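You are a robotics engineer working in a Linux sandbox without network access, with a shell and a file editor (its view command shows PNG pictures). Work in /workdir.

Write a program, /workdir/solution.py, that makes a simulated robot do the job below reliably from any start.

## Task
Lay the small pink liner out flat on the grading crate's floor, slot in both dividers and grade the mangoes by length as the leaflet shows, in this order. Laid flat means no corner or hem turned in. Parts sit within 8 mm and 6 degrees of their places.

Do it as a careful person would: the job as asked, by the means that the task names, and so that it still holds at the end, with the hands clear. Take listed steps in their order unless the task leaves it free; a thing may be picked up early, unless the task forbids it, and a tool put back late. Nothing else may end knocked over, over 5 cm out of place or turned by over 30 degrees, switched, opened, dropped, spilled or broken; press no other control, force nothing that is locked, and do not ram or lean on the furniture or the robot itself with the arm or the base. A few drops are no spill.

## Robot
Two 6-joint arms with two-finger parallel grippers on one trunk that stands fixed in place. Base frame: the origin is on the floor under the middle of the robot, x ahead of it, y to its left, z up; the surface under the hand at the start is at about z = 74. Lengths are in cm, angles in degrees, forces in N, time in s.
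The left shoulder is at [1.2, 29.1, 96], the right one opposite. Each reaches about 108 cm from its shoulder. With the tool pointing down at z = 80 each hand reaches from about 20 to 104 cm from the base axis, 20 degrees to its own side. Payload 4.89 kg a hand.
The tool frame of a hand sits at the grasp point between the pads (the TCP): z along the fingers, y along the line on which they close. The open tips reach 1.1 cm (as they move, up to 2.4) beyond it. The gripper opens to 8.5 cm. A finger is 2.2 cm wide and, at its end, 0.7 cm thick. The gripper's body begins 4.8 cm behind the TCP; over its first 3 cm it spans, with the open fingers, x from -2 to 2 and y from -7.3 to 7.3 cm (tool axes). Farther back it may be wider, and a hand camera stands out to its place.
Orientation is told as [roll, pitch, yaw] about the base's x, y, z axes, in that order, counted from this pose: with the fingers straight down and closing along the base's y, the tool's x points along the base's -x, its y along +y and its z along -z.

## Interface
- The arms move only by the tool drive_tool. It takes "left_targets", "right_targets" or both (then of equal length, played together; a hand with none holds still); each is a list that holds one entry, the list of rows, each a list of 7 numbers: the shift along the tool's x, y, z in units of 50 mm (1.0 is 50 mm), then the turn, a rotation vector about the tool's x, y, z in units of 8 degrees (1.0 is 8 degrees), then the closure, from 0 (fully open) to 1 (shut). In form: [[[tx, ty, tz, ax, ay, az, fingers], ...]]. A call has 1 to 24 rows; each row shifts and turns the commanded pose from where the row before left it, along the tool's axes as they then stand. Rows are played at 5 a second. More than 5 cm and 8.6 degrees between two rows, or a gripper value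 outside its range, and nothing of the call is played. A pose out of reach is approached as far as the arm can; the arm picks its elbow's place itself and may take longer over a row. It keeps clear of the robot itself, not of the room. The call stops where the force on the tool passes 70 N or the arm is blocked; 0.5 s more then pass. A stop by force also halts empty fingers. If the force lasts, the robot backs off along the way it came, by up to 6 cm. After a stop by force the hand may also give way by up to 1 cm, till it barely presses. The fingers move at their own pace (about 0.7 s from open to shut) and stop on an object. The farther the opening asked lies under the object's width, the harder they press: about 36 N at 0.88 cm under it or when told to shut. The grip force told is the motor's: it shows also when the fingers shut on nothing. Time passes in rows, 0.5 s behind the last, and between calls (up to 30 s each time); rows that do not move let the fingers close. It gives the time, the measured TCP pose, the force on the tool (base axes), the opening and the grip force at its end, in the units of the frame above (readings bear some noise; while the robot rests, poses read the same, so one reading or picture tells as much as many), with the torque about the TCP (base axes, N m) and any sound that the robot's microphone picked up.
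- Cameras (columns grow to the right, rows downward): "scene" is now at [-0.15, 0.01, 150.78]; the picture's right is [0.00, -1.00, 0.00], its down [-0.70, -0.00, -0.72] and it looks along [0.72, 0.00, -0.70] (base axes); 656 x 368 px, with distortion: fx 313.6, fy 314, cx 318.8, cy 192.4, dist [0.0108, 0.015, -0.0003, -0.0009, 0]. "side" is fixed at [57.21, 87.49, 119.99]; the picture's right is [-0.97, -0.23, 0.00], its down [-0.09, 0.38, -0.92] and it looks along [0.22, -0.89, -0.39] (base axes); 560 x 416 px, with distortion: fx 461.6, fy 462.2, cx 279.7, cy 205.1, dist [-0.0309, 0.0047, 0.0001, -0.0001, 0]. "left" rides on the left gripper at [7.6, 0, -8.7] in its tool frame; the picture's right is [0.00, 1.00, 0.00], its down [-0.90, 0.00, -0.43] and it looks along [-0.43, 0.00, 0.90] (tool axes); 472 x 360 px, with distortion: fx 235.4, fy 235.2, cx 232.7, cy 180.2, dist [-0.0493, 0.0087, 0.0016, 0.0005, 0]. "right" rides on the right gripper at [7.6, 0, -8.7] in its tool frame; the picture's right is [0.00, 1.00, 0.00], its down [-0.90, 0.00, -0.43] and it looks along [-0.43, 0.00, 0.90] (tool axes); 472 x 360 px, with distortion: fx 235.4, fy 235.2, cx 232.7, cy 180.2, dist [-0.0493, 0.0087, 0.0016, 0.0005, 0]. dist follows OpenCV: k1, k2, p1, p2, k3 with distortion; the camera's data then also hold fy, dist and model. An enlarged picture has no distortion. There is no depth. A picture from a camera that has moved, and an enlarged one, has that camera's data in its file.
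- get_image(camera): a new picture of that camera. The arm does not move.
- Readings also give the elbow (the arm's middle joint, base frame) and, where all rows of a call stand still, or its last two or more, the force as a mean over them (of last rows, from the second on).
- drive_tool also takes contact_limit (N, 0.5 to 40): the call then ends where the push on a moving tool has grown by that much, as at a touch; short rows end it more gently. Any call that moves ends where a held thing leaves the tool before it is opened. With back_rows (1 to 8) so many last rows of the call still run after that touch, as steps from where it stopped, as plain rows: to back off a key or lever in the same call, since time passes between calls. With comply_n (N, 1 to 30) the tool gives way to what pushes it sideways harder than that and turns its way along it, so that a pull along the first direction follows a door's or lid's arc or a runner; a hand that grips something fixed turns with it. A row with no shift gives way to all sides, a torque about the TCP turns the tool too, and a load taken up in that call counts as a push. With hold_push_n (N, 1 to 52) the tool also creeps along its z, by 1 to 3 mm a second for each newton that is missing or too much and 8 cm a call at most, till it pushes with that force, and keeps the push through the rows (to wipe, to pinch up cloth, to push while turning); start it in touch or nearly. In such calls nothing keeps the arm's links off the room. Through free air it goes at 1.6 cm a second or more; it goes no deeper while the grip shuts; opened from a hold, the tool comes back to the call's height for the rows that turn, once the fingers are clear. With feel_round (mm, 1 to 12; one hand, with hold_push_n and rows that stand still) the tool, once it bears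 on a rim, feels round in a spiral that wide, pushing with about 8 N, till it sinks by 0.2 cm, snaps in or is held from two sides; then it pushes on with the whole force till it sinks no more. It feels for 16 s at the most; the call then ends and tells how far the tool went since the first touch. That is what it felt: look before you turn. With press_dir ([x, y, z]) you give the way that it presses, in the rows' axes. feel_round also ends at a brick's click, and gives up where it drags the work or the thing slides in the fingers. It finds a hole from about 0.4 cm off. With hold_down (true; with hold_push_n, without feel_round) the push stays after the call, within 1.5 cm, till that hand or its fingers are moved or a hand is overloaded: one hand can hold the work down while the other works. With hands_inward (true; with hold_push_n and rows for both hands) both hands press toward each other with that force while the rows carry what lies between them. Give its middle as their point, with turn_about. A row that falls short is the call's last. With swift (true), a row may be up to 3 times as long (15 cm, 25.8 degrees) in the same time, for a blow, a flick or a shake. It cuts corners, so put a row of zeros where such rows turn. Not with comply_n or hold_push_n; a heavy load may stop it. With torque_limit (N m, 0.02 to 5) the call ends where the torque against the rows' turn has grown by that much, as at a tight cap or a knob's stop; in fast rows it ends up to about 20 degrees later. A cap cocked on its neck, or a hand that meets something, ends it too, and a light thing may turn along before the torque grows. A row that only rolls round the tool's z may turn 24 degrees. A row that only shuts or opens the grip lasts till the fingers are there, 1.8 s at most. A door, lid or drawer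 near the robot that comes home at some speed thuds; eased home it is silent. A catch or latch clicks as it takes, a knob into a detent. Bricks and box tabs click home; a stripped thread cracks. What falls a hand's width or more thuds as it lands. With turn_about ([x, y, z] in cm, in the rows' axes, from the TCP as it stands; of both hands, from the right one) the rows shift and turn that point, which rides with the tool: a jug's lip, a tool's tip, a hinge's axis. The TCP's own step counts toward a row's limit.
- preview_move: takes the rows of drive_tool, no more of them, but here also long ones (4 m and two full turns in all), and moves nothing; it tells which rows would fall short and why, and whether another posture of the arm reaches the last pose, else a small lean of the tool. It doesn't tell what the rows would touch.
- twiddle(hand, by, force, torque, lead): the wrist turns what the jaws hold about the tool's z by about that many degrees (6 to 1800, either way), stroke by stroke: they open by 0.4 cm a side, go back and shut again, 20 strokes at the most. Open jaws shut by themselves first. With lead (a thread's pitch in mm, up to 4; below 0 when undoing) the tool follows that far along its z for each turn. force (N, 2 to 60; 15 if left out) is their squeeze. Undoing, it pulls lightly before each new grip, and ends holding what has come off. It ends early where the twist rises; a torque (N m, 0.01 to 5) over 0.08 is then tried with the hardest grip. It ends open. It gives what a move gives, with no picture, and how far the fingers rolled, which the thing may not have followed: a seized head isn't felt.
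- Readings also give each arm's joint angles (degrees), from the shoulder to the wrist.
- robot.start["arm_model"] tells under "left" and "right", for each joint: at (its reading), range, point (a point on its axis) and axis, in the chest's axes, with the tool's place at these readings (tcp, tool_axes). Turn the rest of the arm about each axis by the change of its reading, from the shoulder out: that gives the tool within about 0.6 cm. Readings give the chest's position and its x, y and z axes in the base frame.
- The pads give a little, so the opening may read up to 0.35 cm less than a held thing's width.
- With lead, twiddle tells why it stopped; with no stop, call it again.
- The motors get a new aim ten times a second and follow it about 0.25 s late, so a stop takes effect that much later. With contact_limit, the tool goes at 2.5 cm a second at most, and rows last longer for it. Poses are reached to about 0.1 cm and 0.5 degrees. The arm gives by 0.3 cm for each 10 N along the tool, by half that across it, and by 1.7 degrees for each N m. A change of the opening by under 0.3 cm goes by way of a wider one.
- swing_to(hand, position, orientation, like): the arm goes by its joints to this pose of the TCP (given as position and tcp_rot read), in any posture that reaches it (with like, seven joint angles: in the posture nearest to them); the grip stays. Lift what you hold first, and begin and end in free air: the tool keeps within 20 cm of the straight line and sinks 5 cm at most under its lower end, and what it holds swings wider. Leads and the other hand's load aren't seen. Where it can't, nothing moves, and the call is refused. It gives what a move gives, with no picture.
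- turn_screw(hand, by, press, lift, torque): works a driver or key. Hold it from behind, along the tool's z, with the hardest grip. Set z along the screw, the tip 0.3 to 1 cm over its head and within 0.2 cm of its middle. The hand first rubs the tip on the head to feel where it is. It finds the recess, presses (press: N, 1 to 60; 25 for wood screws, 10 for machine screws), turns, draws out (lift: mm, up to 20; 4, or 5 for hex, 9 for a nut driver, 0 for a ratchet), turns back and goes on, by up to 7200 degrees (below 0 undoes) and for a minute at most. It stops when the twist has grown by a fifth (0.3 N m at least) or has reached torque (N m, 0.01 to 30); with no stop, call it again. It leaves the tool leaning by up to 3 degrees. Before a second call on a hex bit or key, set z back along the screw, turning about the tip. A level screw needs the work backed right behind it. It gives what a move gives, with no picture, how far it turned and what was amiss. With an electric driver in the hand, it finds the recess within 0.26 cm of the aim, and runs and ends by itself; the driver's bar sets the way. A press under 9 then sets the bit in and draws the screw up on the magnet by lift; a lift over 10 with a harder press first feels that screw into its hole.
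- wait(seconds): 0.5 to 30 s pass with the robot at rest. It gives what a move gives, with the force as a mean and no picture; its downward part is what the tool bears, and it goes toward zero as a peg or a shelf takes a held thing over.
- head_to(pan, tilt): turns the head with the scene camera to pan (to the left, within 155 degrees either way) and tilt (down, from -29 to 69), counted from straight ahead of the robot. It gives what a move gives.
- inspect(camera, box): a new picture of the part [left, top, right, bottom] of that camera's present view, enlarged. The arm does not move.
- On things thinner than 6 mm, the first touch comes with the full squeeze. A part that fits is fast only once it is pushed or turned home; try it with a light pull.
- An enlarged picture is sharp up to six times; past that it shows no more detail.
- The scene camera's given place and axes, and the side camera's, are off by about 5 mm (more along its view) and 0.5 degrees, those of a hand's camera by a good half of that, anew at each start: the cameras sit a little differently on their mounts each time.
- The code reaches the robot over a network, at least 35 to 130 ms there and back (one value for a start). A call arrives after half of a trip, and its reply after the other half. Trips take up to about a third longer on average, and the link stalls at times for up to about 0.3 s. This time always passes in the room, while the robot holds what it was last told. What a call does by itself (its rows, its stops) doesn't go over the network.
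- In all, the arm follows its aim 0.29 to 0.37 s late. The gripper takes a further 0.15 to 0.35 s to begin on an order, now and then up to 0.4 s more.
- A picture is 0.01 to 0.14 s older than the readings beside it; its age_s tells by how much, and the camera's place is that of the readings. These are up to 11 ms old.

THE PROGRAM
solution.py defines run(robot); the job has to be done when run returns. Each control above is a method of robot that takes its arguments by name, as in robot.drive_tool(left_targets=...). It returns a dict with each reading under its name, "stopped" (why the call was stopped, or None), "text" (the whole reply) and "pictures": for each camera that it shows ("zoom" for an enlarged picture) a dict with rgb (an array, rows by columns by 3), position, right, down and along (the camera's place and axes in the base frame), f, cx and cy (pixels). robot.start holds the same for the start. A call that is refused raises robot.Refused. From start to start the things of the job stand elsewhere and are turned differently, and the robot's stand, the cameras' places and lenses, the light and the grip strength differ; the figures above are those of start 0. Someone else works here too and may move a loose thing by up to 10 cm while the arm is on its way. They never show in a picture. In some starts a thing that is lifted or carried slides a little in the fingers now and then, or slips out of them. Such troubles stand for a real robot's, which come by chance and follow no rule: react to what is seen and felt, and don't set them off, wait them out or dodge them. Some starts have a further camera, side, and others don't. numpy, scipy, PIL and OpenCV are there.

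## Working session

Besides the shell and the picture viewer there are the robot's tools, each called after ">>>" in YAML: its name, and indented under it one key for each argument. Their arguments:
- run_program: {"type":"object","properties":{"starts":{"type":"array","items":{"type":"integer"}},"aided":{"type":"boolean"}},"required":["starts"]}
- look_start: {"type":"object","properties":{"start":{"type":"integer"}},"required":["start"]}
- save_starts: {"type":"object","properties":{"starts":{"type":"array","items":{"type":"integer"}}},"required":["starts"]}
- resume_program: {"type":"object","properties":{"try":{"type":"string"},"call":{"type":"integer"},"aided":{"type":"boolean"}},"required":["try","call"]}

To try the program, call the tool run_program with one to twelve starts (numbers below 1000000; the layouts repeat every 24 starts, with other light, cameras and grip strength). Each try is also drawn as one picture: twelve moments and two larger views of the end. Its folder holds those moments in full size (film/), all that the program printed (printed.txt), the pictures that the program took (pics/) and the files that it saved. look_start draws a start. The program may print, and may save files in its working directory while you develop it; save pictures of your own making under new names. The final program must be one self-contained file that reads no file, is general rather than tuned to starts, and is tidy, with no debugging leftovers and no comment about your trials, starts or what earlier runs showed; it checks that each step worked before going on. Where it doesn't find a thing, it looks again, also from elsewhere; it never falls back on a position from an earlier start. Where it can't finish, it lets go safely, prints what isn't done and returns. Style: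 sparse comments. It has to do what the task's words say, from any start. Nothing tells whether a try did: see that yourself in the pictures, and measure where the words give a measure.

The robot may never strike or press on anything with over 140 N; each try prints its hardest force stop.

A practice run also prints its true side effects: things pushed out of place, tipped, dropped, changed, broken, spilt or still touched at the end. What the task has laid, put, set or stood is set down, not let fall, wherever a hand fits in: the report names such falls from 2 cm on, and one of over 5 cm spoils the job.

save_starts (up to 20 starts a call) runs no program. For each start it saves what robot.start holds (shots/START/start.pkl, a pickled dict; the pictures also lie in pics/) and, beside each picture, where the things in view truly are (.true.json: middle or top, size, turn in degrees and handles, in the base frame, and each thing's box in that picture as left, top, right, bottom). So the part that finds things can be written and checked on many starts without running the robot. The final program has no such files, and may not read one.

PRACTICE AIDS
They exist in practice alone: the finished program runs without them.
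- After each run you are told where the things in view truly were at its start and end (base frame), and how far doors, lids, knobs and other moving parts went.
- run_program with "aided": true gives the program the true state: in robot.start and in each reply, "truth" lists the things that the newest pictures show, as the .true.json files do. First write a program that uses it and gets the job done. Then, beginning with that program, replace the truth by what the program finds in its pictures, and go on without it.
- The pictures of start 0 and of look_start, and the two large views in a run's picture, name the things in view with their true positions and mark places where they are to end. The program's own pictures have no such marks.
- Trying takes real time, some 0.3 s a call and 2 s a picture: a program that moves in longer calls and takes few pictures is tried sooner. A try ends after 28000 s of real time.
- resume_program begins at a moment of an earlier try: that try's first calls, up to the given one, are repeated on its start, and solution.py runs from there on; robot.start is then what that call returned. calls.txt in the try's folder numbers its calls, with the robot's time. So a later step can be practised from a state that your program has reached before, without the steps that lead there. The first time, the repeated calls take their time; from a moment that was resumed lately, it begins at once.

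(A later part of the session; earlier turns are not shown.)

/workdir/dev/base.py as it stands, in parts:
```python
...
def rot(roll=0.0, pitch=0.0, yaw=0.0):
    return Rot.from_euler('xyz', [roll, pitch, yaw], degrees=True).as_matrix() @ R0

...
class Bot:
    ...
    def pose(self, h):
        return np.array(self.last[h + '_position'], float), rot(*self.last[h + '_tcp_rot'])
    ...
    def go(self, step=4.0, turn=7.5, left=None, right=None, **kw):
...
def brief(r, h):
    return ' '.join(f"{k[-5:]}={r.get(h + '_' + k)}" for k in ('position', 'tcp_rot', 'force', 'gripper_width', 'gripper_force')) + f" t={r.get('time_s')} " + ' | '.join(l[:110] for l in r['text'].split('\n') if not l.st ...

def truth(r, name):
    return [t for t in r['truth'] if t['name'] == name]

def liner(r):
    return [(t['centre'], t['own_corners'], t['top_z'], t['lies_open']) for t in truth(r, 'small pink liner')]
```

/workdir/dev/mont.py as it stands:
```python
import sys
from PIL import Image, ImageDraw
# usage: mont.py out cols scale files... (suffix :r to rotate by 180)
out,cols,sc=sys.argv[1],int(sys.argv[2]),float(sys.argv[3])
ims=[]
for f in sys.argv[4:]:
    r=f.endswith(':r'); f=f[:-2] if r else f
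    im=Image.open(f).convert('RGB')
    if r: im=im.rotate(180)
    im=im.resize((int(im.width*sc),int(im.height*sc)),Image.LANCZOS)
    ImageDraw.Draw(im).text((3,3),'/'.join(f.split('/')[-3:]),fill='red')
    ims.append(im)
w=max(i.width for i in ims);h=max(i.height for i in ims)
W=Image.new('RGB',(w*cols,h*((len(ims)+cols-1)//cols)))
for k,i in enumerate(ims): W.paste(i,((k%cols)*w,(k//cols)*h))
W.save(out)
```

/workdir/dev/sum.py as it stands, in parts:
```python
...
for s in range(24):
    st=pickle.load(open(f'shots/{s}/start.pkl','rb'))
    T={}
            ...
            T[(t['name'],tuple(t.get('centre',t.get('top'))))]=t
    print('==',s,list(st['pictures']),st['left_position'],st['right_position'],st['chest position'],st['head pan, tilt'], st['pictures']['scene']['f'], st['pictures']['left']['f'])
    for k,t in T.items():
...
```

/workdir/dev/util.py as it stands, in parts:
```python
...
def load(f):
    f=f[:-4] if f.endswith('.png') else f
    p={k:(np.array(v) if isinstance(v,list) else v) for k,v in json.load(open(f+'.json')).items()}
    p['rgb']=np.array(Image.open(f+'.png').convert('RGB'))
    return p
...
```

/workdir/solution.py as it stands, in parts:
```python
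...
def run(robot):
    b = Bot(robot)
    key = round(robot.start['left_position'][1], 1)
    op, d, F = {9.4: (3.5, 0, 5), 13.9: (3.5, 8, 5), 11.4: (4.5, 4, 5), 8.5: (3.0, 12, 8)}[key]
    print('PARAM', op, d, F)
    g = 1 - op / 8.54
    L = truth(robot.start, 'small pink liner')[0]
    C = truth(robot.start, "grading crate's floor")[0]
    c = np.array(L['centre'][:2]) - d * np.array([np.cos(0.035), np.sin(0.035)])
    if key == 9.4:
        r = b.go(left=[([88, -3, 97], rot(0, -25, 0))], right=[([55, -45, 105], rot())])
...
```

View /workdir/dev/m2.png

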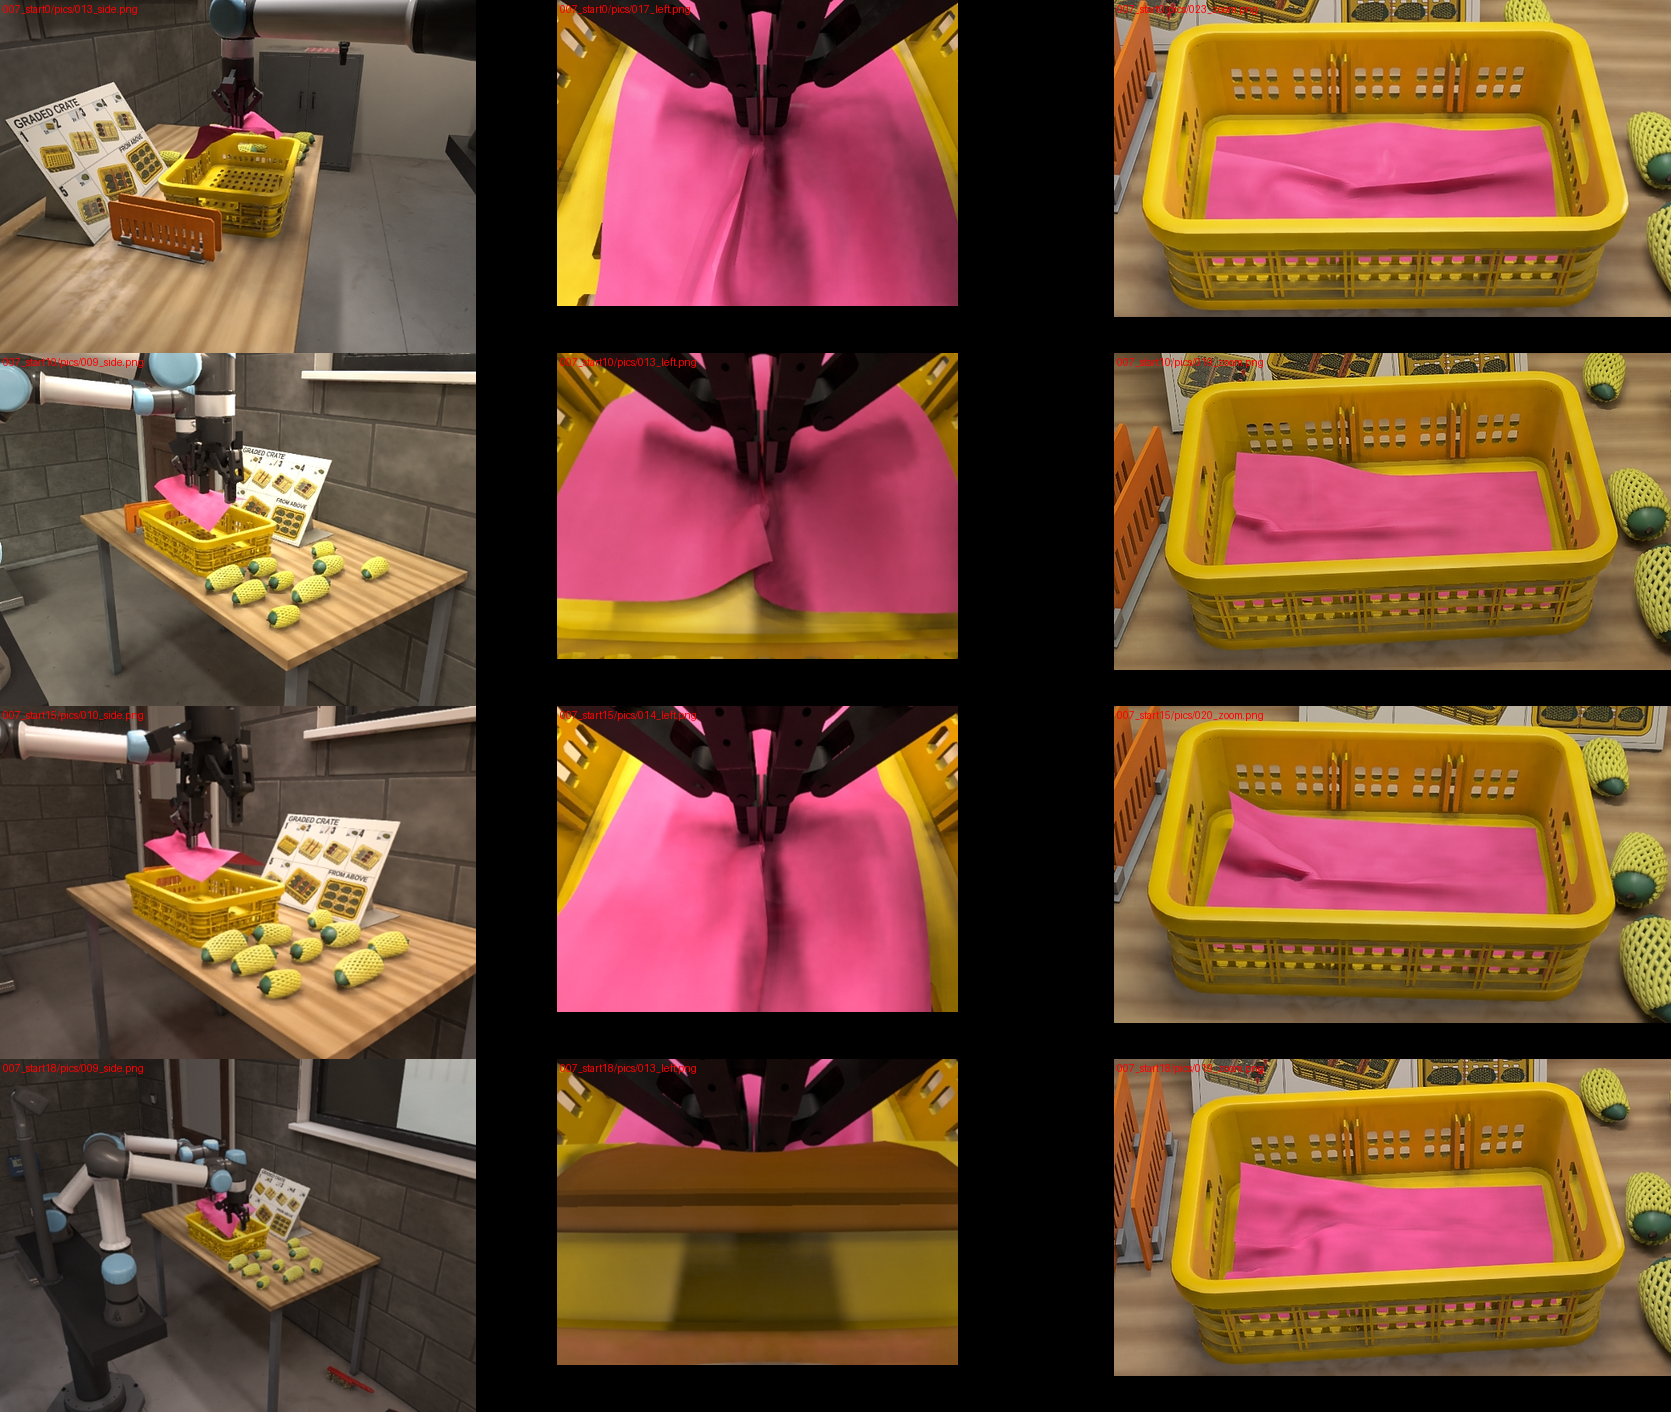

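```bash
cd /workdir; python3 - <<'E'
import pickle
T={}
for s in range(24):
    st=pickle.load(open(f'shots/{s}/start.pkl','rb')); T[s]=st['left_position']+st['right_position']
open('dev/which.py','w').write('STARTS = '+repr(T)+'''
def which(robot):
    v = np.array(robot.start['left_position'] + robot.start['right_position'])
    return min(STARTS, key=lambda s: np.abs(v - STARTS[s]).sum())
''')
E
cat dev/base.py dev/which.py > solution.py; cat >> solution.py <<'E'

def run(robot):
    b = Bot(robot)
    op, cl, yaw, d = {0: (8.5, 5, 0, 0), 10: (8.5, 3.5, 0, 0), 15: (8.5, 2, 0, 0), 18: (6, 3, 0, 0), 20: (6, 1.5, 0, 0), 21: (4.5, 1.5, 0, 0), 23: (8.5, 3.5, 90, 0), 3: (8.5, 3.5, 0, 14), 12: (6, 2.0, 0, 14), 22: (6, 2, 90, 0)}[which(robot)]
    print('PARAM', op, cl, yaw, d)
    g = max(0, 1 - op / 8.54)
    L = truth(robot.start, 'small pink liner')[0]
    c = np.array(L['centre'][:2]) - d * np.array([np.cos(0.035), np.sin(0.035)])
    r = b.go(right=[([55, -45, 105], rot())], left=[([*c, 100], rot(0, 0, 2 + yaw), g), ([*c, 77.5], None)])
    r = b.go(step=0.5, left=[([*c, 74.5], None)], contact_limit=3)
    r = b.go(left=[(None, None, g, 2)] + [(None, None, x) for x in np.linspace(g, 1 - cl / 8.54, 16)] + [(None, None, None, 4)], hold_push_n=5)
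    print(brief(r, 'left'))
    r = robot.get_image(camera='left')
    print(liner(r))
    z = b.pose('left')[0][2]
    r = b.go(step=1, left=[([*c, 86], None)])
    r = robot.get_image(camera='left')
    print(liner(r))
    r = b.go(step=1, left=[([*c, z + 0.5], None), (None, None, g, 5), ([*c, 90], None)])
    r = b.go(left=[([70, c[1], 98], rot())])
    r = robot.get_image(camera='left')
    print(liner(r))
E
```

```text
(no output)
```

>>> run_program:
  starts: [0,10,15,18,20,21,23,3,12,22]
  aided: true

```text
start 0: the program ran to its end; ended at 21 s after 9 calls; force stops 0; side effects: none; picture: runs/008_start0/film.png
truly, at the start (base frame, cm): small pink liner middle [80.0, 40.5, 74.1], its own corners [[63.9, 29.5, 74.0], [96.8, 30.7, 74.0], [96.1, 51.5, 74.0], [63.1, 50.4, 74.0]], 100% lying open; grading crate's floor top [79.0, -3.0, 74.8], turned -90.0 degrees; crate divider middle [88.2, 25.7, 79.1], turned -6.0 degrees; crate divider middle [87.8, 22.1, 79.1], turned -6.0 degrees; long netted mango middle [69.4, -30.0, 76.5], turned 7.0 degrees; long netted mango middle [96.4, -39.7, 76.5], turned 174.0 degrees; long netted mango middle [80.7, -50.7, 76.5], turned -21.0 degrees; medium netted mango middle [84.3, -30.4, 76.3], turned -176.0 degrees; medium netted mango middle [68.1, -39.0, 76.3], turned -3.0 degrees; medium netted mango middle [98.2, -51.1, 76.3], turned 7.0 degrees; short netted mango middle [105.5, -20.4, 76.1], turned 14.0 degrees; short netted mango middle [80.2, -39.7, 76.1], turned 180.0 degrees; short netted mango middle [65.8, -50.4, 76.1], turned 164.0 degrees; grading crate middle [79.0, -3.0, 79.5], turned -90.0 degrees
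truly, at the end (base frame, cm): small pink liner middle [80.1, 39.5, 74.3], its own corners [[64.2, 28.5, 74.0], [97.1, 30.1, 74.0], [96.1, 50.6, 74.0], [63.1, 48.9, 74.0]], 100% lying open; grading crate's floor top [79.0, -3.0, 74.8], turned -90.0 degrees; crate divider middle [88.2, 25.7, 79.1], turned -6.0 degrees; crate divider middle [87.8, 22.1, 79.1], turned -6.0 degrees; long netted mango middle [69.4, -30.0, 76.5], turned 7.0 degrees; long netted mango middle [96.4, -39.7, 76.5], turned 174.0 degrees; long netted mango middle [80.7, -50.7, 76.5], turned -21.0 degrees; medium netted mango middle [84.3, -30.4, 76.3], turned -176.0 degrees; medium netted mango middle [68.1, -39.0, 76.3], turned -3.0 degrees; medium netted mango middle [98.2, -51.1, 76.3], turned 7.0 degrees; short netted mango middle [105.5, -20.4, 76.1], turned 14.0 degrees; short netted mango middle [80.2, -39.7, 76.1], turned 180.0 degrees; short netted mango middle [65.8, -50.4, 76.1], turned 164.0 degrees; divider holder middle [88.0, 23.9, 75.1], turned -6.0 degrees
PARAM 8.5 5 0 0
ition=[80.0, 40.57, 76.18] p_rot=[0.0, -0.3, 1.9] force=[0.0, 0.2, 3.5] width=5.0 force=1.5 t=11.9 
[([80.0, 40.6, 74.6], [[63.8, 31.3, 74.1], [96.8, 32.5, 74.0], [96.1, 50.0, 74.0], [63.2, 48.8, 74.0]], 77.3, 0.86)]
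[([80.1, 39.5, 74.3], [[64.2, 28.5, 74.0], [97.1, 30.1, 74.0], [96.1, 50.6, 74.0], [63.1, 48.9, 74.0]], 75.3, 1.0)]
[([80.1, 39.5, 74.3], [[64.2, 28.5, 74.0], [97.1, 30.1, 74.0], [96.1, 50.6, 74.0], [63.1, 48.9, 74.0]], 75.3, 1.0)]

start 10: the program ran to its end; ended at 24 s after 10 calls; force stops 0; side effects: none; picture: runs/008_start10/film.png
truly, at the start (base frame, cm): small pink liner middle [80.0, 40.5, 74.1], its own corners [[63.9, 29.5, 74.0], [96.9, 30.6, 74.0], [96.1, 51.5, 74.0], [63.2, 50.4, 74.0]], 100% lying open; grading crate's floor top [79.0, -3.0, 74.8], turned -90.0 degrees; crate divider middle [77.3, 25.9, 79.1], turned -11.0 degrees; crate divider middle [76.7, 22.3, 79.1], turned -11.0 degrees; long netted mango middle [67.8, -29.0, 76.5], turned -3.0 degrees; long netted mango middle [96.6, -39.7, 76.5], turned -174.0 degrees; long netted mango middle [80.9, -47.2, 76.5], turned -2.0 degrees; medium netted mango middle [81.6, -29.0, 76.3], turned -176.0 degrees; medium netted mango middle [68.2, -38.8, 76.3], turned -4.0 degrees; medium netted mango middle [104.7, -48.4, 76.3], turned 4.0 degrees; short netted mango middle [104.3, -29.7, 76.1], turned -15.0 degrees; short netted mango middle [79.9, -38.5, 76.1], turned -174.0 degrees; short netted mango middle [68.0, -52.6, 76.1], turned 172.0 degrees; divider holder middle [77.0, 24.1, 75.1], turned -11.0 degrees; grading crate middle [79.0, -3.0, 79.5], turned -90.0 degrees
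truly, at the end (base frame, cm): small pink liner middle [80.0, 40.1, 74.4], its own corners [[63.8, 29.7, 74.0], [96.8, 30.6, 74.0], [96.1, 50.6, 74.0], [63.2, 49.5, 74.0]], 98% lying open; grading crate's floor top [79.0, -3.0, 74.8], turned -90.0 degrees; crate divider middle [77.3, 25.9, 79.1], turned -11.0 degrees; crate divider middle [76.7, 22.3, 79.1], turned -11.0 degrees; long netted mango middle [67.8, -29.0, 76.5], turned -3.0 degrees; long netted mango middle [96.6, -39.7, 76.5], turned -174.0 degrees; long netted mango middle [80.9, -47.2, 76.5], turned -2.0 degrees; medium netted mango middle [81.6, -29.0, 76.3], turned -176.0 degrees; medium netted mango middle [68.2, -38.8, 76.3], turned -4.0 degrees; medium netted mango middle [104.7, -48.4, 76.3], turned 4.0 degrees; short netted mango middle [104.3, -29.7, 76.1], turned -15.0 degrees; short netted mango middle [79.9, -38.5, 76.1], turned -174.0 degrees; short netted mango middle [68.0, -52.6, 76.1], turned 172.0 degrees; divider holder middle [77.0, 24.1, 75.1], turned -11.0 degrees
PARAM 8.5 3.5 0 0
ition=[80.13, 40.51, 76.4] p_rot=[0.0, -0.1, 1.8] force=[0.4, -0.6, 5.3] width=3.52 force=1.1 t=12.3 
[([80.1, 40.6, 74.7], [[63.9, 32.0, 74.1], [96.9, 33.2, 74.0], [96.3, 49.2, 74.0], [63.3, 47.9, 74.0]], 77.7, 0.79)]
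[([79.9, 40.0, 74.4], [[63.8, 29.6, 74.0], [96.8, 30.7, 74.0], [96.1, 50.4, 74.0], [63.1, 49.4, 74.0]], 76.1, 0.98)]
[([80.0, 40.1, 74.4], [[63.8, 29.7, 74.0], [96.8, 30.6, 74.0], [96.1, 50.6, 74.0], [63.2, 49.5, 74.0]], 76.0, 0.98)]

start 15: the program ran to its end; ended at 24 s after 10 calls; force stops 0; side effects: none; picture: runs/008_start15/film.png
truly, at the start (base frame, cm): small pink liner middle [80.0, 40.5, 74.1], its own corners [[63.9, 29.5, 74.0], [96.8, 30.7, 74.0], [96.1, 51.5, 74.0], [63.1, 50.4, 74.0]], 100% lying open; grading crate's floor top [79.0, -3.0, 74.8], turned -90.0 degrees; crate divider middle [87.8, 25.8, 79.1], turned -8.0 degrees; crate divider middle [87.3, 22.2, 79.1], turned -8.0 degrees; long netted mango middle [67.8, -28.4, 76.5], turned 4.0 degrees; long netted mango middle [93.8, -39.2, 76.5], turned 178.0 degrees; long netted mango middle [80.9, -52.2, 76.5], turned -4.0 degrees; medium netted mango middle [81.8, -29.2, 76.3], turned 164.0 degrees; medium netted mango middle [68.6, -37.1, 76.3], turned -9.0 degrees; medium netted mango middle [95.7, -49.0, 76.3], turned -18.0 degrees; short netted mango middle [98.2, -28.4, 76.1], turned 2.0 degrees; short netted mango middle [81.6, -39.6, 76.1], turned -180.0 degrees; short netted mango middle [66.9, -47.0, 76.1], turned 169.0 degrees; grading crate middle [79.0, -3.0, 79.5], turned -90.0 degrees
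truly, at the end (base frame, cm): small pink liner middle [80.1, 40.3, 74.5], its own corners [[63.9, 30.4, 74.0], [96.9, 31.3, 74.0], [96.2, 50.3, 74.0], [63.3, 49.2, 74.0]], 94% lying open; grading crate's floor top [79.0, -3.0, 74.8], turned -90.0 degrees; crate divider middle [87.8, 25.8, 79.1], turned -8.0 degrees; crate divider middle [87.3, 22.2, 79.1], turned -8.0 degrees; long netted mango middle [67.8, -28.4, 76.5], turned 4.0 degrees; long netted mango middle [93.8, -39.2, 76.5], turned 178.0 degrees; long netted mango middle [80.9, -52.2, 76.5], turned -4.0 degrees; medium netted mango middle [81.8, -29.2, 76.3], turned 164.0 degrees; medium netted mango middle [68.6, -37.1, 76.3], turned -9.0 degrees; medium netted mango middle [95.7, -49.0, 76.3], turned -18.0 degrees; short netted mango middle [98.2, -28.4, 76.1], turned 2.0 degrees; short netted mango middle [81.6, -39.6, 76.1], turned -180.0 degrees; short netted mango middle [66.9, -47.0, 76.1], turned 169.0 degrees; divider holder middle [87.6, 24.0, 75.1], turned -8.0 degrees
PARAM 8.5 2 0 0
ition=[79.87, 40.66, 76.51] p_rot=[0.0, -0.3, 1.9] force=[0.7, -0.7, 5.5] width=1.95 force=0.7 t=11.9 
[([80.0, 40.6, 74.7], [[63.8, 32.8, 74.1], [96.8, 34.0, 74.0], [96.3, 48.4, 74.0], [63.3, 47.2, 74.0]], 77.9, 0.72)]
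[([80.1, 39.9, 74.5], [[63.9, 30.1, 74.0], [96.8, 31.0, 74.0], [96.3, 49.7, 74.0], [63.3, 48.9, 74.0]], 76.9, 0.93)]
[([80.1, 40.3, 74.5], [[63.9, 30.4, 74.0], [96.9, 31.3, 74.0], [96.2, 50.3, 74.0], [63.3, 49.2, 74.0]], 76.7, 0.94)]

start 18: the program ran to its end; ended at 24 s after 10 calls; force stops 0; side effects: none; picture: runs/008_start18/film.png
truly, at the start (base frame, cm): small pink liner middle [80.0, 40.5, 74.1], its own corners [[63.9, 29.5, 74.0], [96.8, 30.7, 74.0], [96.1, 51.5, 74.0], [63.1, 50.4, 74.0]], 100% lying open; grading crate's floor top [79.0, -3.0, 74.8], turned -90.0 degrees; crate divider middle [90.0, 25.8, 79.1], turned 1.0 degrees; crate divider middle [90.0, 22.2, 79.1], turned 1.0 degrees; long netted mango middle [67.3, -28.9, 76.5], turned 5.0 degrees; long netted mango middle [97.6, -38.9, 76.5], turned 178.0 degrees; long netted mango middle [80.7, -52.1, 76.5], turned 2.0 degrees; medium netted mango middle [82.4, -29.9, 76.3], turned 172.0 degrees; medium netted mango middle [68.2, -38.0, 76.3], turned -10.0 degrees; medium netted mango middle [94.7, -52.5, 76.3], turned 37.0 degrees; short netted mango middle [102.2, -28.9, 76.1], turned 8.0 degrees; short netted mango middle [82.0, -41.5, 76.1], turned -152.0 degrees; short netted mango middle [66.7, -49.2, 76.1], turned -157.0 degrees; grading crate middle [79.0, -3.0, 79.5], turned -90.0 degrees
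truly, at the end (base frame, cm): small pink liner middle [80.2, 40.3, 74.4], its own corners [[63.9, 29.8, 74.0], [96.9, 30.9, 74.0], [96.7, 49.8, 74.0], [63.7, 50.7, 74.0]], 98% lying open; grading crate's floor top [79.0, -3.0, 74.8], turned -90.0 degrees; crate divider middle [90.0, 25.8, 79.1], turned 1.0 degrees; crate divider middle [90.0, 22.2, 79.1], turned 1.0 degrees; long netted mango middle [67.3, -28.9, 76.5], turned 5.0 degrees; long netted mango middle [97.6, -38.9, 76.5], turned 178.0 degrees; long netted mango middle [80.7, -52.1, 76.5], turned 2.0 degrees; medium netted mango middle [82.4, -29.9, 76.3], turned 172.0 degrees; medium netted mango middle [68.2, -38.0, 76.3], turned -10.0 degrees; medium netted mango middle [94.7, -52.5, 76.3], turned 37.0 degrees; short netted mango middle [102.2, -28.9, 76.1], turned 8.0 degrees; short netted mango middle [82.0, -41.5, 76.1], turned -152.0 degrees; short netted mango middle [66.7, -49.2, 76.1], turned -157.0 degrees; divider holder middle [90.0, 24.0, 75.1], turned 1.0 degrees
PARAM 6 3 0 0
ition=[79.97, 40.57, 76.44] p_rot=[0.0, -0.2, 1.8] force=[0.8, 0.8, 6.1] width=2.89 force=0.8 t=11.5 
[([80.2, 40.7, 74.6], [[64.2, 30.4, 74.0], [97.1, 33.0, 74.0], [96.5, 49.2, 74.0], [64.2, 50.7, 74.3]], 77.7, 0.88)]
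[([80.2, 40.3, 74.4], [[63.9, 29.8, 74.0], [96.9, 31.0, 74.0], [96.7, 49.8, 74.0], [63.7, 50.7, 74.0]], 76.9, 0.98)]
[([80.2, 40.3, 74.4], [[63.9, 29.8, 74.0], [96.9, 30.9, 74.0], [96.7, 49.8, 74.0], [63.7, 50.7, 74.0]], 76.9, 0.98)]

start 20: the program ran to its end; ended at 24 s after 10 calls; force stops 0; side effects: none; picture: runs/008_start20/film.png
truly, at the start (base frame, cm): small pink liner middle [80.0, 40.5, 74.1], its own corners [[63.9, 29.5, 74.0], [96.9, 30.6, 74.0], [96.1, 51.5, 74.0], [63.2, 50.4, 74.0]], 100% lying open; grading crate's floor top [79.0, -3.0, 74.8], turned -90.0 degrees; crate divider middle [79.9, 25.5, 79.1], turned 4.0 degrees; crate divider middle [80.1, 21.9, 79.1], turned 4.0 degrees; long netted mango middle [70.2, -30.6, 76.5], turned 2.0 degrees; long netted mango middle [94.2, -39.1, 76.5], turned -176.0 degrees; long netted mango middle [80.4, -49.3, 76.5], turned -5.0 degrees; medium netted mango middle [84.3, -30.2, 76.3], turned -178.0 degrees; medium netted mango middle [67.7, -39.0, 76.3], turned -5.0 degrees; medium netted mango middle [95.9, -47.5, 76.3], turned 6.0 degrees; short netted mango middle [98.0, -30.5, 76.1], turned -12.0 degrees; short netted mango middle [81.4, -38.7, 76.1], turned 178.0 degrees; short netted mango middle [66.8, -52.0, 76.1], turned -165.0 degrees; divider holder middle [80.0, 23.7, 75.1], turned 4.0 degrees; grading crate middle [79.0, -3.0, 79.5], turned -90.0 degrees
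truly, at the end (base frame, cm): small pink liner middle [80.2, 40.4, 74.6], its own corners [[64.4, 29.9, 74.0], [97.3, 32.7, 74.0], [96.7, 48.9, 74.0], [63.8, 50.1, 74.0]], 90% lying open; grading crate's floor top [79.0, -3.0, 74.8], turned -90.0 degrees; crate divider middle [79.9, 25.5, 79.1], turned 4.0 degrees; crate divider middle [80.1, 21.9, 79.1], turned 4.0 degrees; long netted mango middle [70.2, -30.6, 76.5], turned 2.0 degrees; long netted mango middle [94.2, -39.1, 76.5], turned -176.0 degrees; long netted mango middle [80.4, -49.3, 76.5], turned -5.0 degrees; medium netted mango middle [84.3, -30.2, 76.3], turned -178.0 degrees; medium netted mango middle [67.7, -39.0, 76.3], turned -5.0 degrees; medium netted mango middle [95.9, -47.5, 76.3], turned 6.0 degrees; short netted mango middle [98.0, -30.5, 76.1], turned -12.0 degrees; short netted mango middle [81.4, -38.7, 76.1], turned 178.0 degrees; short netted mango middle [66.8, -52.0, 76.1], turned -165.0 degrees; divider holder middle [80.0, 23.7, 75.1], turned 4.0 degrees
PARAM 6 1.5 0 0
ition=[80.07, 40.57, 76.51] p_rot=[0.0, -0.1, 1.8] force=[0.7, -0.5, 2.9] width=1.42 force=1.2 t=11.4 
[([80.3, 40.7, 75.0], [[64.8, 30.6, 76.4], [97.1, 33.6, 74.0], [96.5, 48.7, 74.0], [64.0, 49.4, 74.4]], 79.2, 0.8)]
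[([80.5, 40.6, 82.2], [[67.1, 30.5, 74.0], [96.7, 34.3, 88.1], [96.7, 47.4, 86.7], [66.4, 49.7, 74.0]], 93.6, 0.72)]
[([80.2, 40.4, 74.6], [[64.4, 29.9, 74.0], [97.3, 32.7, 74.0], [96.7, 48.9, 74.0], [63.8, 50.1, 74.0]], 77.7, 0.9)]

start 21: the program ran to its end; ended at 25 s after 10 calls; force stops 0; side effects: none; picture: runs/008_start21/film.png
truly, at the start (base frame, cm): small pink liner middle [80.0, 40.5, 74.1], its own corners [[63.9, 29.5, 74.0], [96.9, 30.6, 74.0], [96.1, 51.5, 74.0], [63.2, 50.4, 74.0]], 100% lying open; grading crate's floor top [79.0, -3.0, 74.8], turned -90.0 degrees; crate divider middle [89.5, 25.7, 79.1], turned 0.0 degrees; crate divider middle [89.5, 22.1, 79.1], turned 0.0 degrees; long netted mango middle [68.5, -28.5, 76.5], turned -2.0 degrees; long netted mango middle [95.7, -39.3, 76.5], turned 175.0 degrees; long netted mango middle [80.8, -49.6, 76.5], turned -1.0 degrees; medium netted mango middle [81.7, -27.9, 76.3], turned -180.0 degrees; medium netted mango middle [66.8, -38.6, 76.3], turned -15.0 degrees; medium netted mango middle [101.3, -49.4, 76.3], turned 29.0 degrees; short netted mango middle [95.7, -30.4, 76.1], turned 2.0 degrees; short netted mango middle [79.2, -40.0, 76.1], turned -173.0 degrees; short netted mango middle [67.0, -51.2, 76.1], turned 175.0 degrees
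truly, at the end (base frame, cm): small pink liner middle [80.2, 40.5, 74.7], its own corners [[64.5, 29.2, 74.0], [97.3, 32.0, 74.0], [96.2, 50.8, 74.4], [63.3, 49.8, 74.7]], 97% lying open; grading crate's floor top [79.0, -3.0, 74.8], turned -90.0 degrees; crate divider middle [89.5, 25.7, 79.1], turned 0.0 degrees; crate divider middle [89.5, 22.1, 79.1], turned 0.0 degrees; long netted mango middle [68.5, -28.5, 76.5], turned -2.0 degrees; long netted mango middle [95.7, -39.3, 76.5], turned 175.0 degrees; long netted mango middle [80.8, -49.6, 76.5], turned -1.0 degrees; medium netted mango middle [81.7, -27.9, 76.3], turned -180.0 degrees; medium netted mango middle [66.8, -38.6, 76.3], turned -15.0 degrees; medium netted mango middle [101.3, -49.4, 76.3], turned 29.0 degrees; short netted mango middle [95.7, -30.4, 76.1], turned 2.0 degrees; short netted mango middle [79.2, -40.0, 76.1], turned -173.0 degrees; short netted mango middle [67.0, -51.2, 76.1], turned 175.0 degrees; divider holder middle [89.5, 23.9, 75.1], turned 0.0 degrees
PARAM 4.5 1.5 0 0
ition=[80.07, 40.5, 76.51] p_rot=[0.2, -0.4, 2.2] force=[1.0, 1.1, 4.5] width=1.4 force=0.1 t=13.1 
[([80.2, 40.3, 75.2], [[63.6, 31.3, 74.0], [96.5, 30.6, 74.0], [95.8, 51.4, 74.5], [64.0, 48.1, 79.7]], 81.7, 0.9)]
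[([80.2, 40.5, 74.7], [[64.5, 29.2, 74.0], [97.3, 32.0, 74.0], [96.2, 50.8, 74.4], [63.3, 49.8, 74.7]], 78.1, 0.97)]
[([80.2, 40.5, 74.7], [[64.5, 29.2, 74.0], [97.3, 32.0, 74.0], [96.2, 50.8, 74.4], [63.3, 49.8, 74.7]], 78.1, 0.97)]

start 23: the program ran to its end; ended at 26 s after 10 calls; force stops 0; side effects: none; picture: runs/008_start23/film.png
truly, at the start (base frame, cm): small pink liner middle [80.0, 40.5, 74.1], its own corners [[63.9, 29.5, 74.0], [96.9, 30.6, 74.0], [96.1, 51.5, 74.0], [63.2, 50.4, 74.0]], 100% lying open; grading crate's floor top [79.0, -3.0, 74.8], turned -90.0 degrees; crate divider middle [81.6, 24.5, 79.1], turned -4.0 degrees; crate divider middle [81.4, 20.9, 79.1], turned -4.0 degrees; long netted mango middle [70.5, -29.2, 76.5], turned -5.0 degrees; long netted mango middle [94.4, -38.9, 76.5], turned -178.0 degrees; long netted mango middle [80.9, -50.4, 76.5], turned 4.0 degrees; medium netted mango middle [84.7, -28.3, 76.3], turned -172.0 degrees; medium netted mango middle [68.9, -39.5, 76.3], turned 4.0 degrees; medium netted mango middle [99.1, -49.7, 76.3], turned -9.0 degrees; short netted mango middle [99.7, -25.0, 76.1], turned -10.0 degrees; short netted mango middle [81.9, -37.9, 76.1], turned -179.0 degrees; short netted mango middle [66.5, -48.8, 76.1], turned 165.0 degrees; grading crate middle [79.0, -3.0, 79.5], turned -90.0 degrees; divider holder middle [81.5, 22.7, 75.1], turned -4.0 degrees
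truly, at the end (base frame, cm): small pink liner middle [80.3, 40.7, 74.3], its own corners [[64.8, 29.9, 74.0], [96.1, 30.2, 74.0], [96.3, 51.1, 74.0], [64.0, 50.8, 74.0]], 100% lying open; grading crate's floor top [79.0, -3.0, 74.8], turned -90.0 degrees; crate divider middle [81.6, 24.5, 79.1], turned -4.0 degrees; crate divider middle [81.4, 20.9, 79.1], turned -4.0 degrees; long netted mango middle [70.5, -29.2, 76.5], turned -5.0 degrees; long netted mango middle [94.4, -38.9, 76.5], turned -178.0 degrees; long netted mango middle [80.9, -50.4, 76.5], turned 4.0 degrees; medium netted mango middle [84.7, -28.3, 76.3], turned -172.0 degrees; medium netted mango middle [68.9, -39.5, 76.3], turned 4.0 degrees; medium netted mango middle [99.1, -49.7, 76.3], turned -9.0 degrees; short netted mango middle [99.7, -25.0, 76.1], turned -10.0 degrees; short netted mango middle [81.9, -37.9, 76.1], turned -179.0 degrees; short netted mango middle [66.5, -48.8, 76.1], turned 165.0 degrees; divider holder middle [81.5, 22.7, 75.1], turned -4.0 degrees
PARAM 8.5 3.5 90 0
ition=[79.98, 40.57, 76.42] p_rot=[-0.1, 0.0, 91.9] force=[-0.6, 0.2, 5.7] width=3.29 force=1.7 t=12.5 
[([80.0, 40.4, 74.6], [[66.4, 29.6, 74.0], [94.0, 30.2, 74.0], [93.9, 51.1, 74.0], [65.9, 50.6, 74.0]], 78.6, 0.87)]
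[([79.9, 40.6, 80.4], [[69.2, 30.7, 74.0], [90.8, 31.0, 74.0], [91.0, 51.6, 76.6], [69.6, 51.4, 75.3]], 88.0, 0.64)]
[([80.3, 40.7, 74.3], [[64.8, 29.9, 74.0], [96.1, 30.2, 74.0], [96.3, 51.1, 74.0], [64.0, 50.8, 74.0]], 76.5, 1.0)]

start 3: the program ran to its end; ended at 26 s after 10 calls; force stops 0; side effects: none; picture: runs/008_start3/film.png
truly, at the start (base frame, cm): small pink liner middle [80.0, 35.5, 74.1], its own corners [[63.9, 24.5, 74.0], [96.9, 25.6, 74.0], [96.1, 46.5, 74.0], [63.2, 45.4, 74.0]], 100% lying open; grading crate's floor top [79.0, -8.0, 74.8], turned -90.0 degrees; crate divider middle [82.4, 19.9, 79.1], turned -8.0 degrees; crate divider middle [81.9, 16.4, 79.1], turned -8.0 degrees; long netted mango middle [68.1, -34.4, 76.5], turned 5.0 degrees; long netted mango middle [102.9, -44.0, 76.5], turned -175.0 degrees; long netted mango middle [81.2, -53.0, 76.5], turned 2.0 degrees; medium netted mango middle [83.6, -33.5, 76.3], turned 179.0 degrees; medium netted mango middle [69.0, -43.3, 76.3], turned -1.0 degrees; medium netted mango middle [102.2, -53.4, 76.3], turned -15.0 degrees; short netted mango middle [99.2, -35.0, 76.1], turned -1.0 degrees; short netted mango middle [85.8, -41.7, 76.1], turned 169.0 degrees; short netted mango middle [66.8, -54.6, 76.1], turned 159.0 degrees; divider holder middle [82.1, 18.2, 75.1], turned -8.0 degrees; grading crate middle [79.0, -8.0, 79.5], turned -90.0 degrees
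truly, at the end (base frame, cm): small pink liner middle [79.7, 35.5, 74.3], its own corners [[63.4, 24.9, 74.0], [96.4, 25.5, 74.0], [95.8, 46.5, 74.0], [62.8, 45.0, 74.3]], 100% lying open; grading crate's floor top [79.0, -8.0, 74.8], turned -90.0 degrees; crate divider middle [82.4, 19.9, 79.1], turned -8.0 degrees; crate divider middle [81.9, 16.4, 79.1], turned -8.0 degrees; long netted mango middle [68.1, -34.4, 76.5], turned 5.0 degrees; long netted mango middle [102.9, -44.0, 76.5], turned -175.0 degrees; long netted mango middle [81.2, -53.0, 76.5], turned 2.0 degrees; medium netted mango middle [83.6, -33.5, 76.3], turned 179.0 degrees; medium netted mango middle [69.0, -43.3, 76.3], turned -1.0 degrees; medium netted mango middle [102.2, -53.4, 76.3], turned -15.0 degrees; short netted mango middle [99.2, -35.0, 76.1], turned -1.0 degrees; short netted mango middle [85.8, -41.7, 76.1], turned 169.0 degrees; short netted mango middle [66.8, -54.6, 76.1], turned 159.0 degrees; divider holder middle [82.1, 18.2, 75.1], turned -8.0 degrees
PARAM 8.5 3.5 0 14
ition=[66.25, 34.7, 76.41] p_rot=[0.0, 0.0, 1.9] force=[-0.3, 0.3, 7.3] width=3.28 force=0.9 t=13.8 
[([79.9, 36.3, 75.0], [[63.9, 27.1, 74.0], [96.9, 28.0, 74.0], [94.9, 48.1, 74.2], [63.2, 40.8, 77.7]], 77.7, 0.86)]
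[([78.8, 35.6, 78.0], [[62.2, 28.1, 79.9], [94.3, 26.1, 74.0], [93.3, 46.9, 74.0], [61.6, 41.3, 80.1]], 87.1, 0.8)]
[([79.7, 35.5, 74.3], [[63.4, 24.9, 74.0], [96.4, 25.5, 74.0], [95.8, 46.5, 74.0], [62.8, 45.0, 74.3]], 75.8, 1.0)]

start 12: the program ran to its end; ended at 22 s after 10 calls; force stops 0; side effects: none; picture: runs/008_start12/film.png
truly, at the start (base frame, cm): small pink liner middle [80.0, 35.5, 74.1], its own corners [[63.9, 24.5, 74.0], [96.8, 25.7, 74.0], [96.1, 46.5, 74.0], [63.1, 45.4, 74.0]], 100% lying open; grading crate's floor top [79.0, -8.0, 74.8], turned -90.0 degrees; crate divider middle [88.7, 21.0, 79.1], turned -12.0 degrees; crate divider middle [88.0, 17.5, 79.1], turned -12.0 degrees; long netted mango middle [70.7, -33.4, 76.5], turned 6.0 degrees; long netted mango middle [93.3, -44.1, 76.5], turned 177.0 degrees; long netted mango middle [80.7, -53.8, 76.5], turned -19.0 degrees; medium netted mango middle [84.3, -35.1, 76.3], turned -178.0 degrees; medium netted mango middle [68.2, -44.1, 76.3], turned 2.0 degrees; medium netted mango middle [98.0, -53.1, 76.3], turned 12.0 degrees; short netted mango middle [97.0, -33.3, 76.1], turned 1.0 degrees; short netted mango middle [80.4, -43.9, 76.1], turned 174.0 degrees; short netted mango middle [68.1, -57.4, 76.1], turned -180.0 degrees
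truly, at the end (base frame, cm): small pink liner middle [79.9, 35.1, 74.3], its own corners [[63.6, 24.8, 74.0], [96.6, 25.0, 74.0], [96.1, 46.0, 74.0], [63.1, 44.6, 74.0]], 100% lying open; grading crate's floor top [79.0, -8.0, 74.8], turned -90.0 degrees; crate divider middle [88.7, 21.0, 79.1], turned -12.0 degrees; crate divider middle [88.0, 17.5, 79.1], turned -12.0 degrees; long netted mango middle [70.7, -33.4, 76.5], turned 6.0 degrees; long netted mango middle [93.3, -44.1, 76.5], turned 177.0 degrees; long netted mango middle [80.7, -53.8, 76.5], turned -19.0 degrees; medium netted mango middle [84.3, -35.1, 76.3], turned -178.0 degrees; medium netted mango middle [68.2, -44.1, 76.3], turned 2.0 degrees; medium netted mango middle [98.0, -53.1, 76.3], turned 12.0 degrees; short netted mango middle [97.0, -33.3, 76.1], turned 1.0 degrees; short netted mango middle [80.4, -43.9, 76.1], turned 174.0 degrees; short netted mango middle [68.1, -57.4, 76.1], turned -180.0 degrees; divider holder middle [88.3, 19.3, 75.1], turned -12.0 degrees
PARAM 6 2.0 0 14
ition=[66.07, 34.99, 76.51] p_rot=[0.0, -0.2, 1.8] force=[-0.5, 0.4, 5.0] width=1.95 force=0.9 t=10.7 
[([79.7, 36.3, 74.8], [[63.7, 26.6, 74.0], [96.7, 27.6, 74.2], [94.9, 48.1, 75.2], [62.3, 43.1, 74.0]], 76.9, 0.91)]
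[([78.6, 35.6, 77.7], [[62.0, 27.7, 79.6], [94.3, 25.9, 74.0], [93.5, 46.7, 74.0], [61.5, 42.1, 79.5]], 86.1, 0.84)]
[([79.9, 35.1, 74.3], [[63.6, 24.8, 74.0], [96.6, 25.0, 74.0], [96.1, 46.0, 74.0], [63.1, 44.6, 74.0]], 75.9, 1.0)]

start 22: the program ran to its end; ended at 26 s after 10 calls; force stops 0; side effects: none; picture: runs/008_start22/film.png
truly, at the start (base frame, cm): small pink liner middle [80.0, 35.5, 74.1], its own corners [[63.9, 24.5, 74.0], [96.8, 25.7, 74.0], [96.1, 46.5, 74.0], [63.1, 45.4, 74.0]], 100% lying open; grading crate's floor top [79.0, -8.0, 74.8], turned -90.0 degrees; crate divider middle [79.4, 20.0, 79.1], turned -7.0 degrees; crate divider middle [78.9, 16.4, 79.1], turned -7.0 degrees; long netted mango middle [69.3, -33.8, 76.5], turned -4.0 degrees; long netted mango middle [93.8, -44.2, 76.5], turned 178.0 degrees; long netted mango middle [80.7, -53.6, 76.5], turned -5.0 degrees; medium netted mango middle [82.8, -33.5, 76.3], turned 177.0 degrees; medium netted mango middle [68.1, -43.3, 76.3], turned 1.0 degrees; medium netted mango middle [98.8, -53.7, 76.3], turned -23.0 degrees; short netted mango middle [98.2, -35.2, 76.1], turned 13.0 degrees; short netted mango middle [81.1, -44.2, 76.1], turned -177.0 degrees; short netted mango middle [67.9, -56.4, 76.1], turned -174.0 degrees
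truly, at the end (base frame, cm): small pink liner middle [79.9, 35.5, 74.3], its own corners [[65.0, 24.1, 74.0], [96.0, 25.7, 74.0], [95.3, 46.6, 74.0], [63.5, 44.9, 74.0]], 98% lying open; grading crate's floor top [79.0, -8.0, 74.8], turned -90.0 degrees; crate divider middle [79.4, 20.0, 79.1], turned -7.0 degrees; crate divider middle [78.9, 16.4, 79.1], turned -7.0 degrees; long netted mango middle [69.3, -33.8, 76.5], turned -4.0 degrees; long netted mango middle [93.8, -44.2, 76.5], turned 178.0 degrees; long netted mango middle [80.7, -53.6, 76.5], turned -5.0 degrees; medium netted mango middle [82.8, -33.5, 76.3], turned 177.0 degrees; medium netted mango middle [68.1, -43.3, 76.3], turned 1.0 degrees; medium netted mango middle [98.8, -53.7, 76.3], turned -23.0 degrees; short netted mango middle [98.2, -35.2, 76.1], turned 13.0 degrees; short netted mango middle [81.1, -44.2, 76.1], turned -177.0 degrees; short netted mango middle [67.9, -56.4, 76.1], turned -174.0 degrees; divider holder middle [79.1, 18.2, 75.1], turned -7.0 degrees
PARAM 6 2 90 0
ition=[80.04, 35.51, 76.49] p_rot=[-0.2, -0.1, 91.9] force=[0.4, -0.2, 6.0] width=1.9 force=0.1 t=11.8 
[([79.9, 35.3, 74.7], [[65.9, 24.7, 74.0], [94.7, 25.5, 74.0], [94.2, 46.4, 74.0], [64.4, 43.7, 75.6]], 78.7, 0.89)]
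[([80.0, 35.9, 79.2], [[68.3, 25.5, 74.0], [92.2, 26.3, 74.0], [90.1, 47.2, 74.1], [69.2, 46.4, 74.0]], 86.5, 0.71)]
[([79.9, 35.5, 74.3], [[65.0, 24.1, 74.0], [96.0, 25.7, 74.0], [95.3, 46.6, 74.0], [63.5, 44.9, 74.0]], 76.3, 0.98)]
```

```bash
cd /workdir; F=""; for s in 0 10 15 18 20 21 23 3 12 22; do P=runs/008_start$s/pics; L=($(ls $P/*left.png)); F="$F ${L[1]}:r ${L[2]}:r ${L[3]}:r"; done; python3 dev/mont.py dev/m2.png 6 0.65 $F
```

```text
(no output)
```

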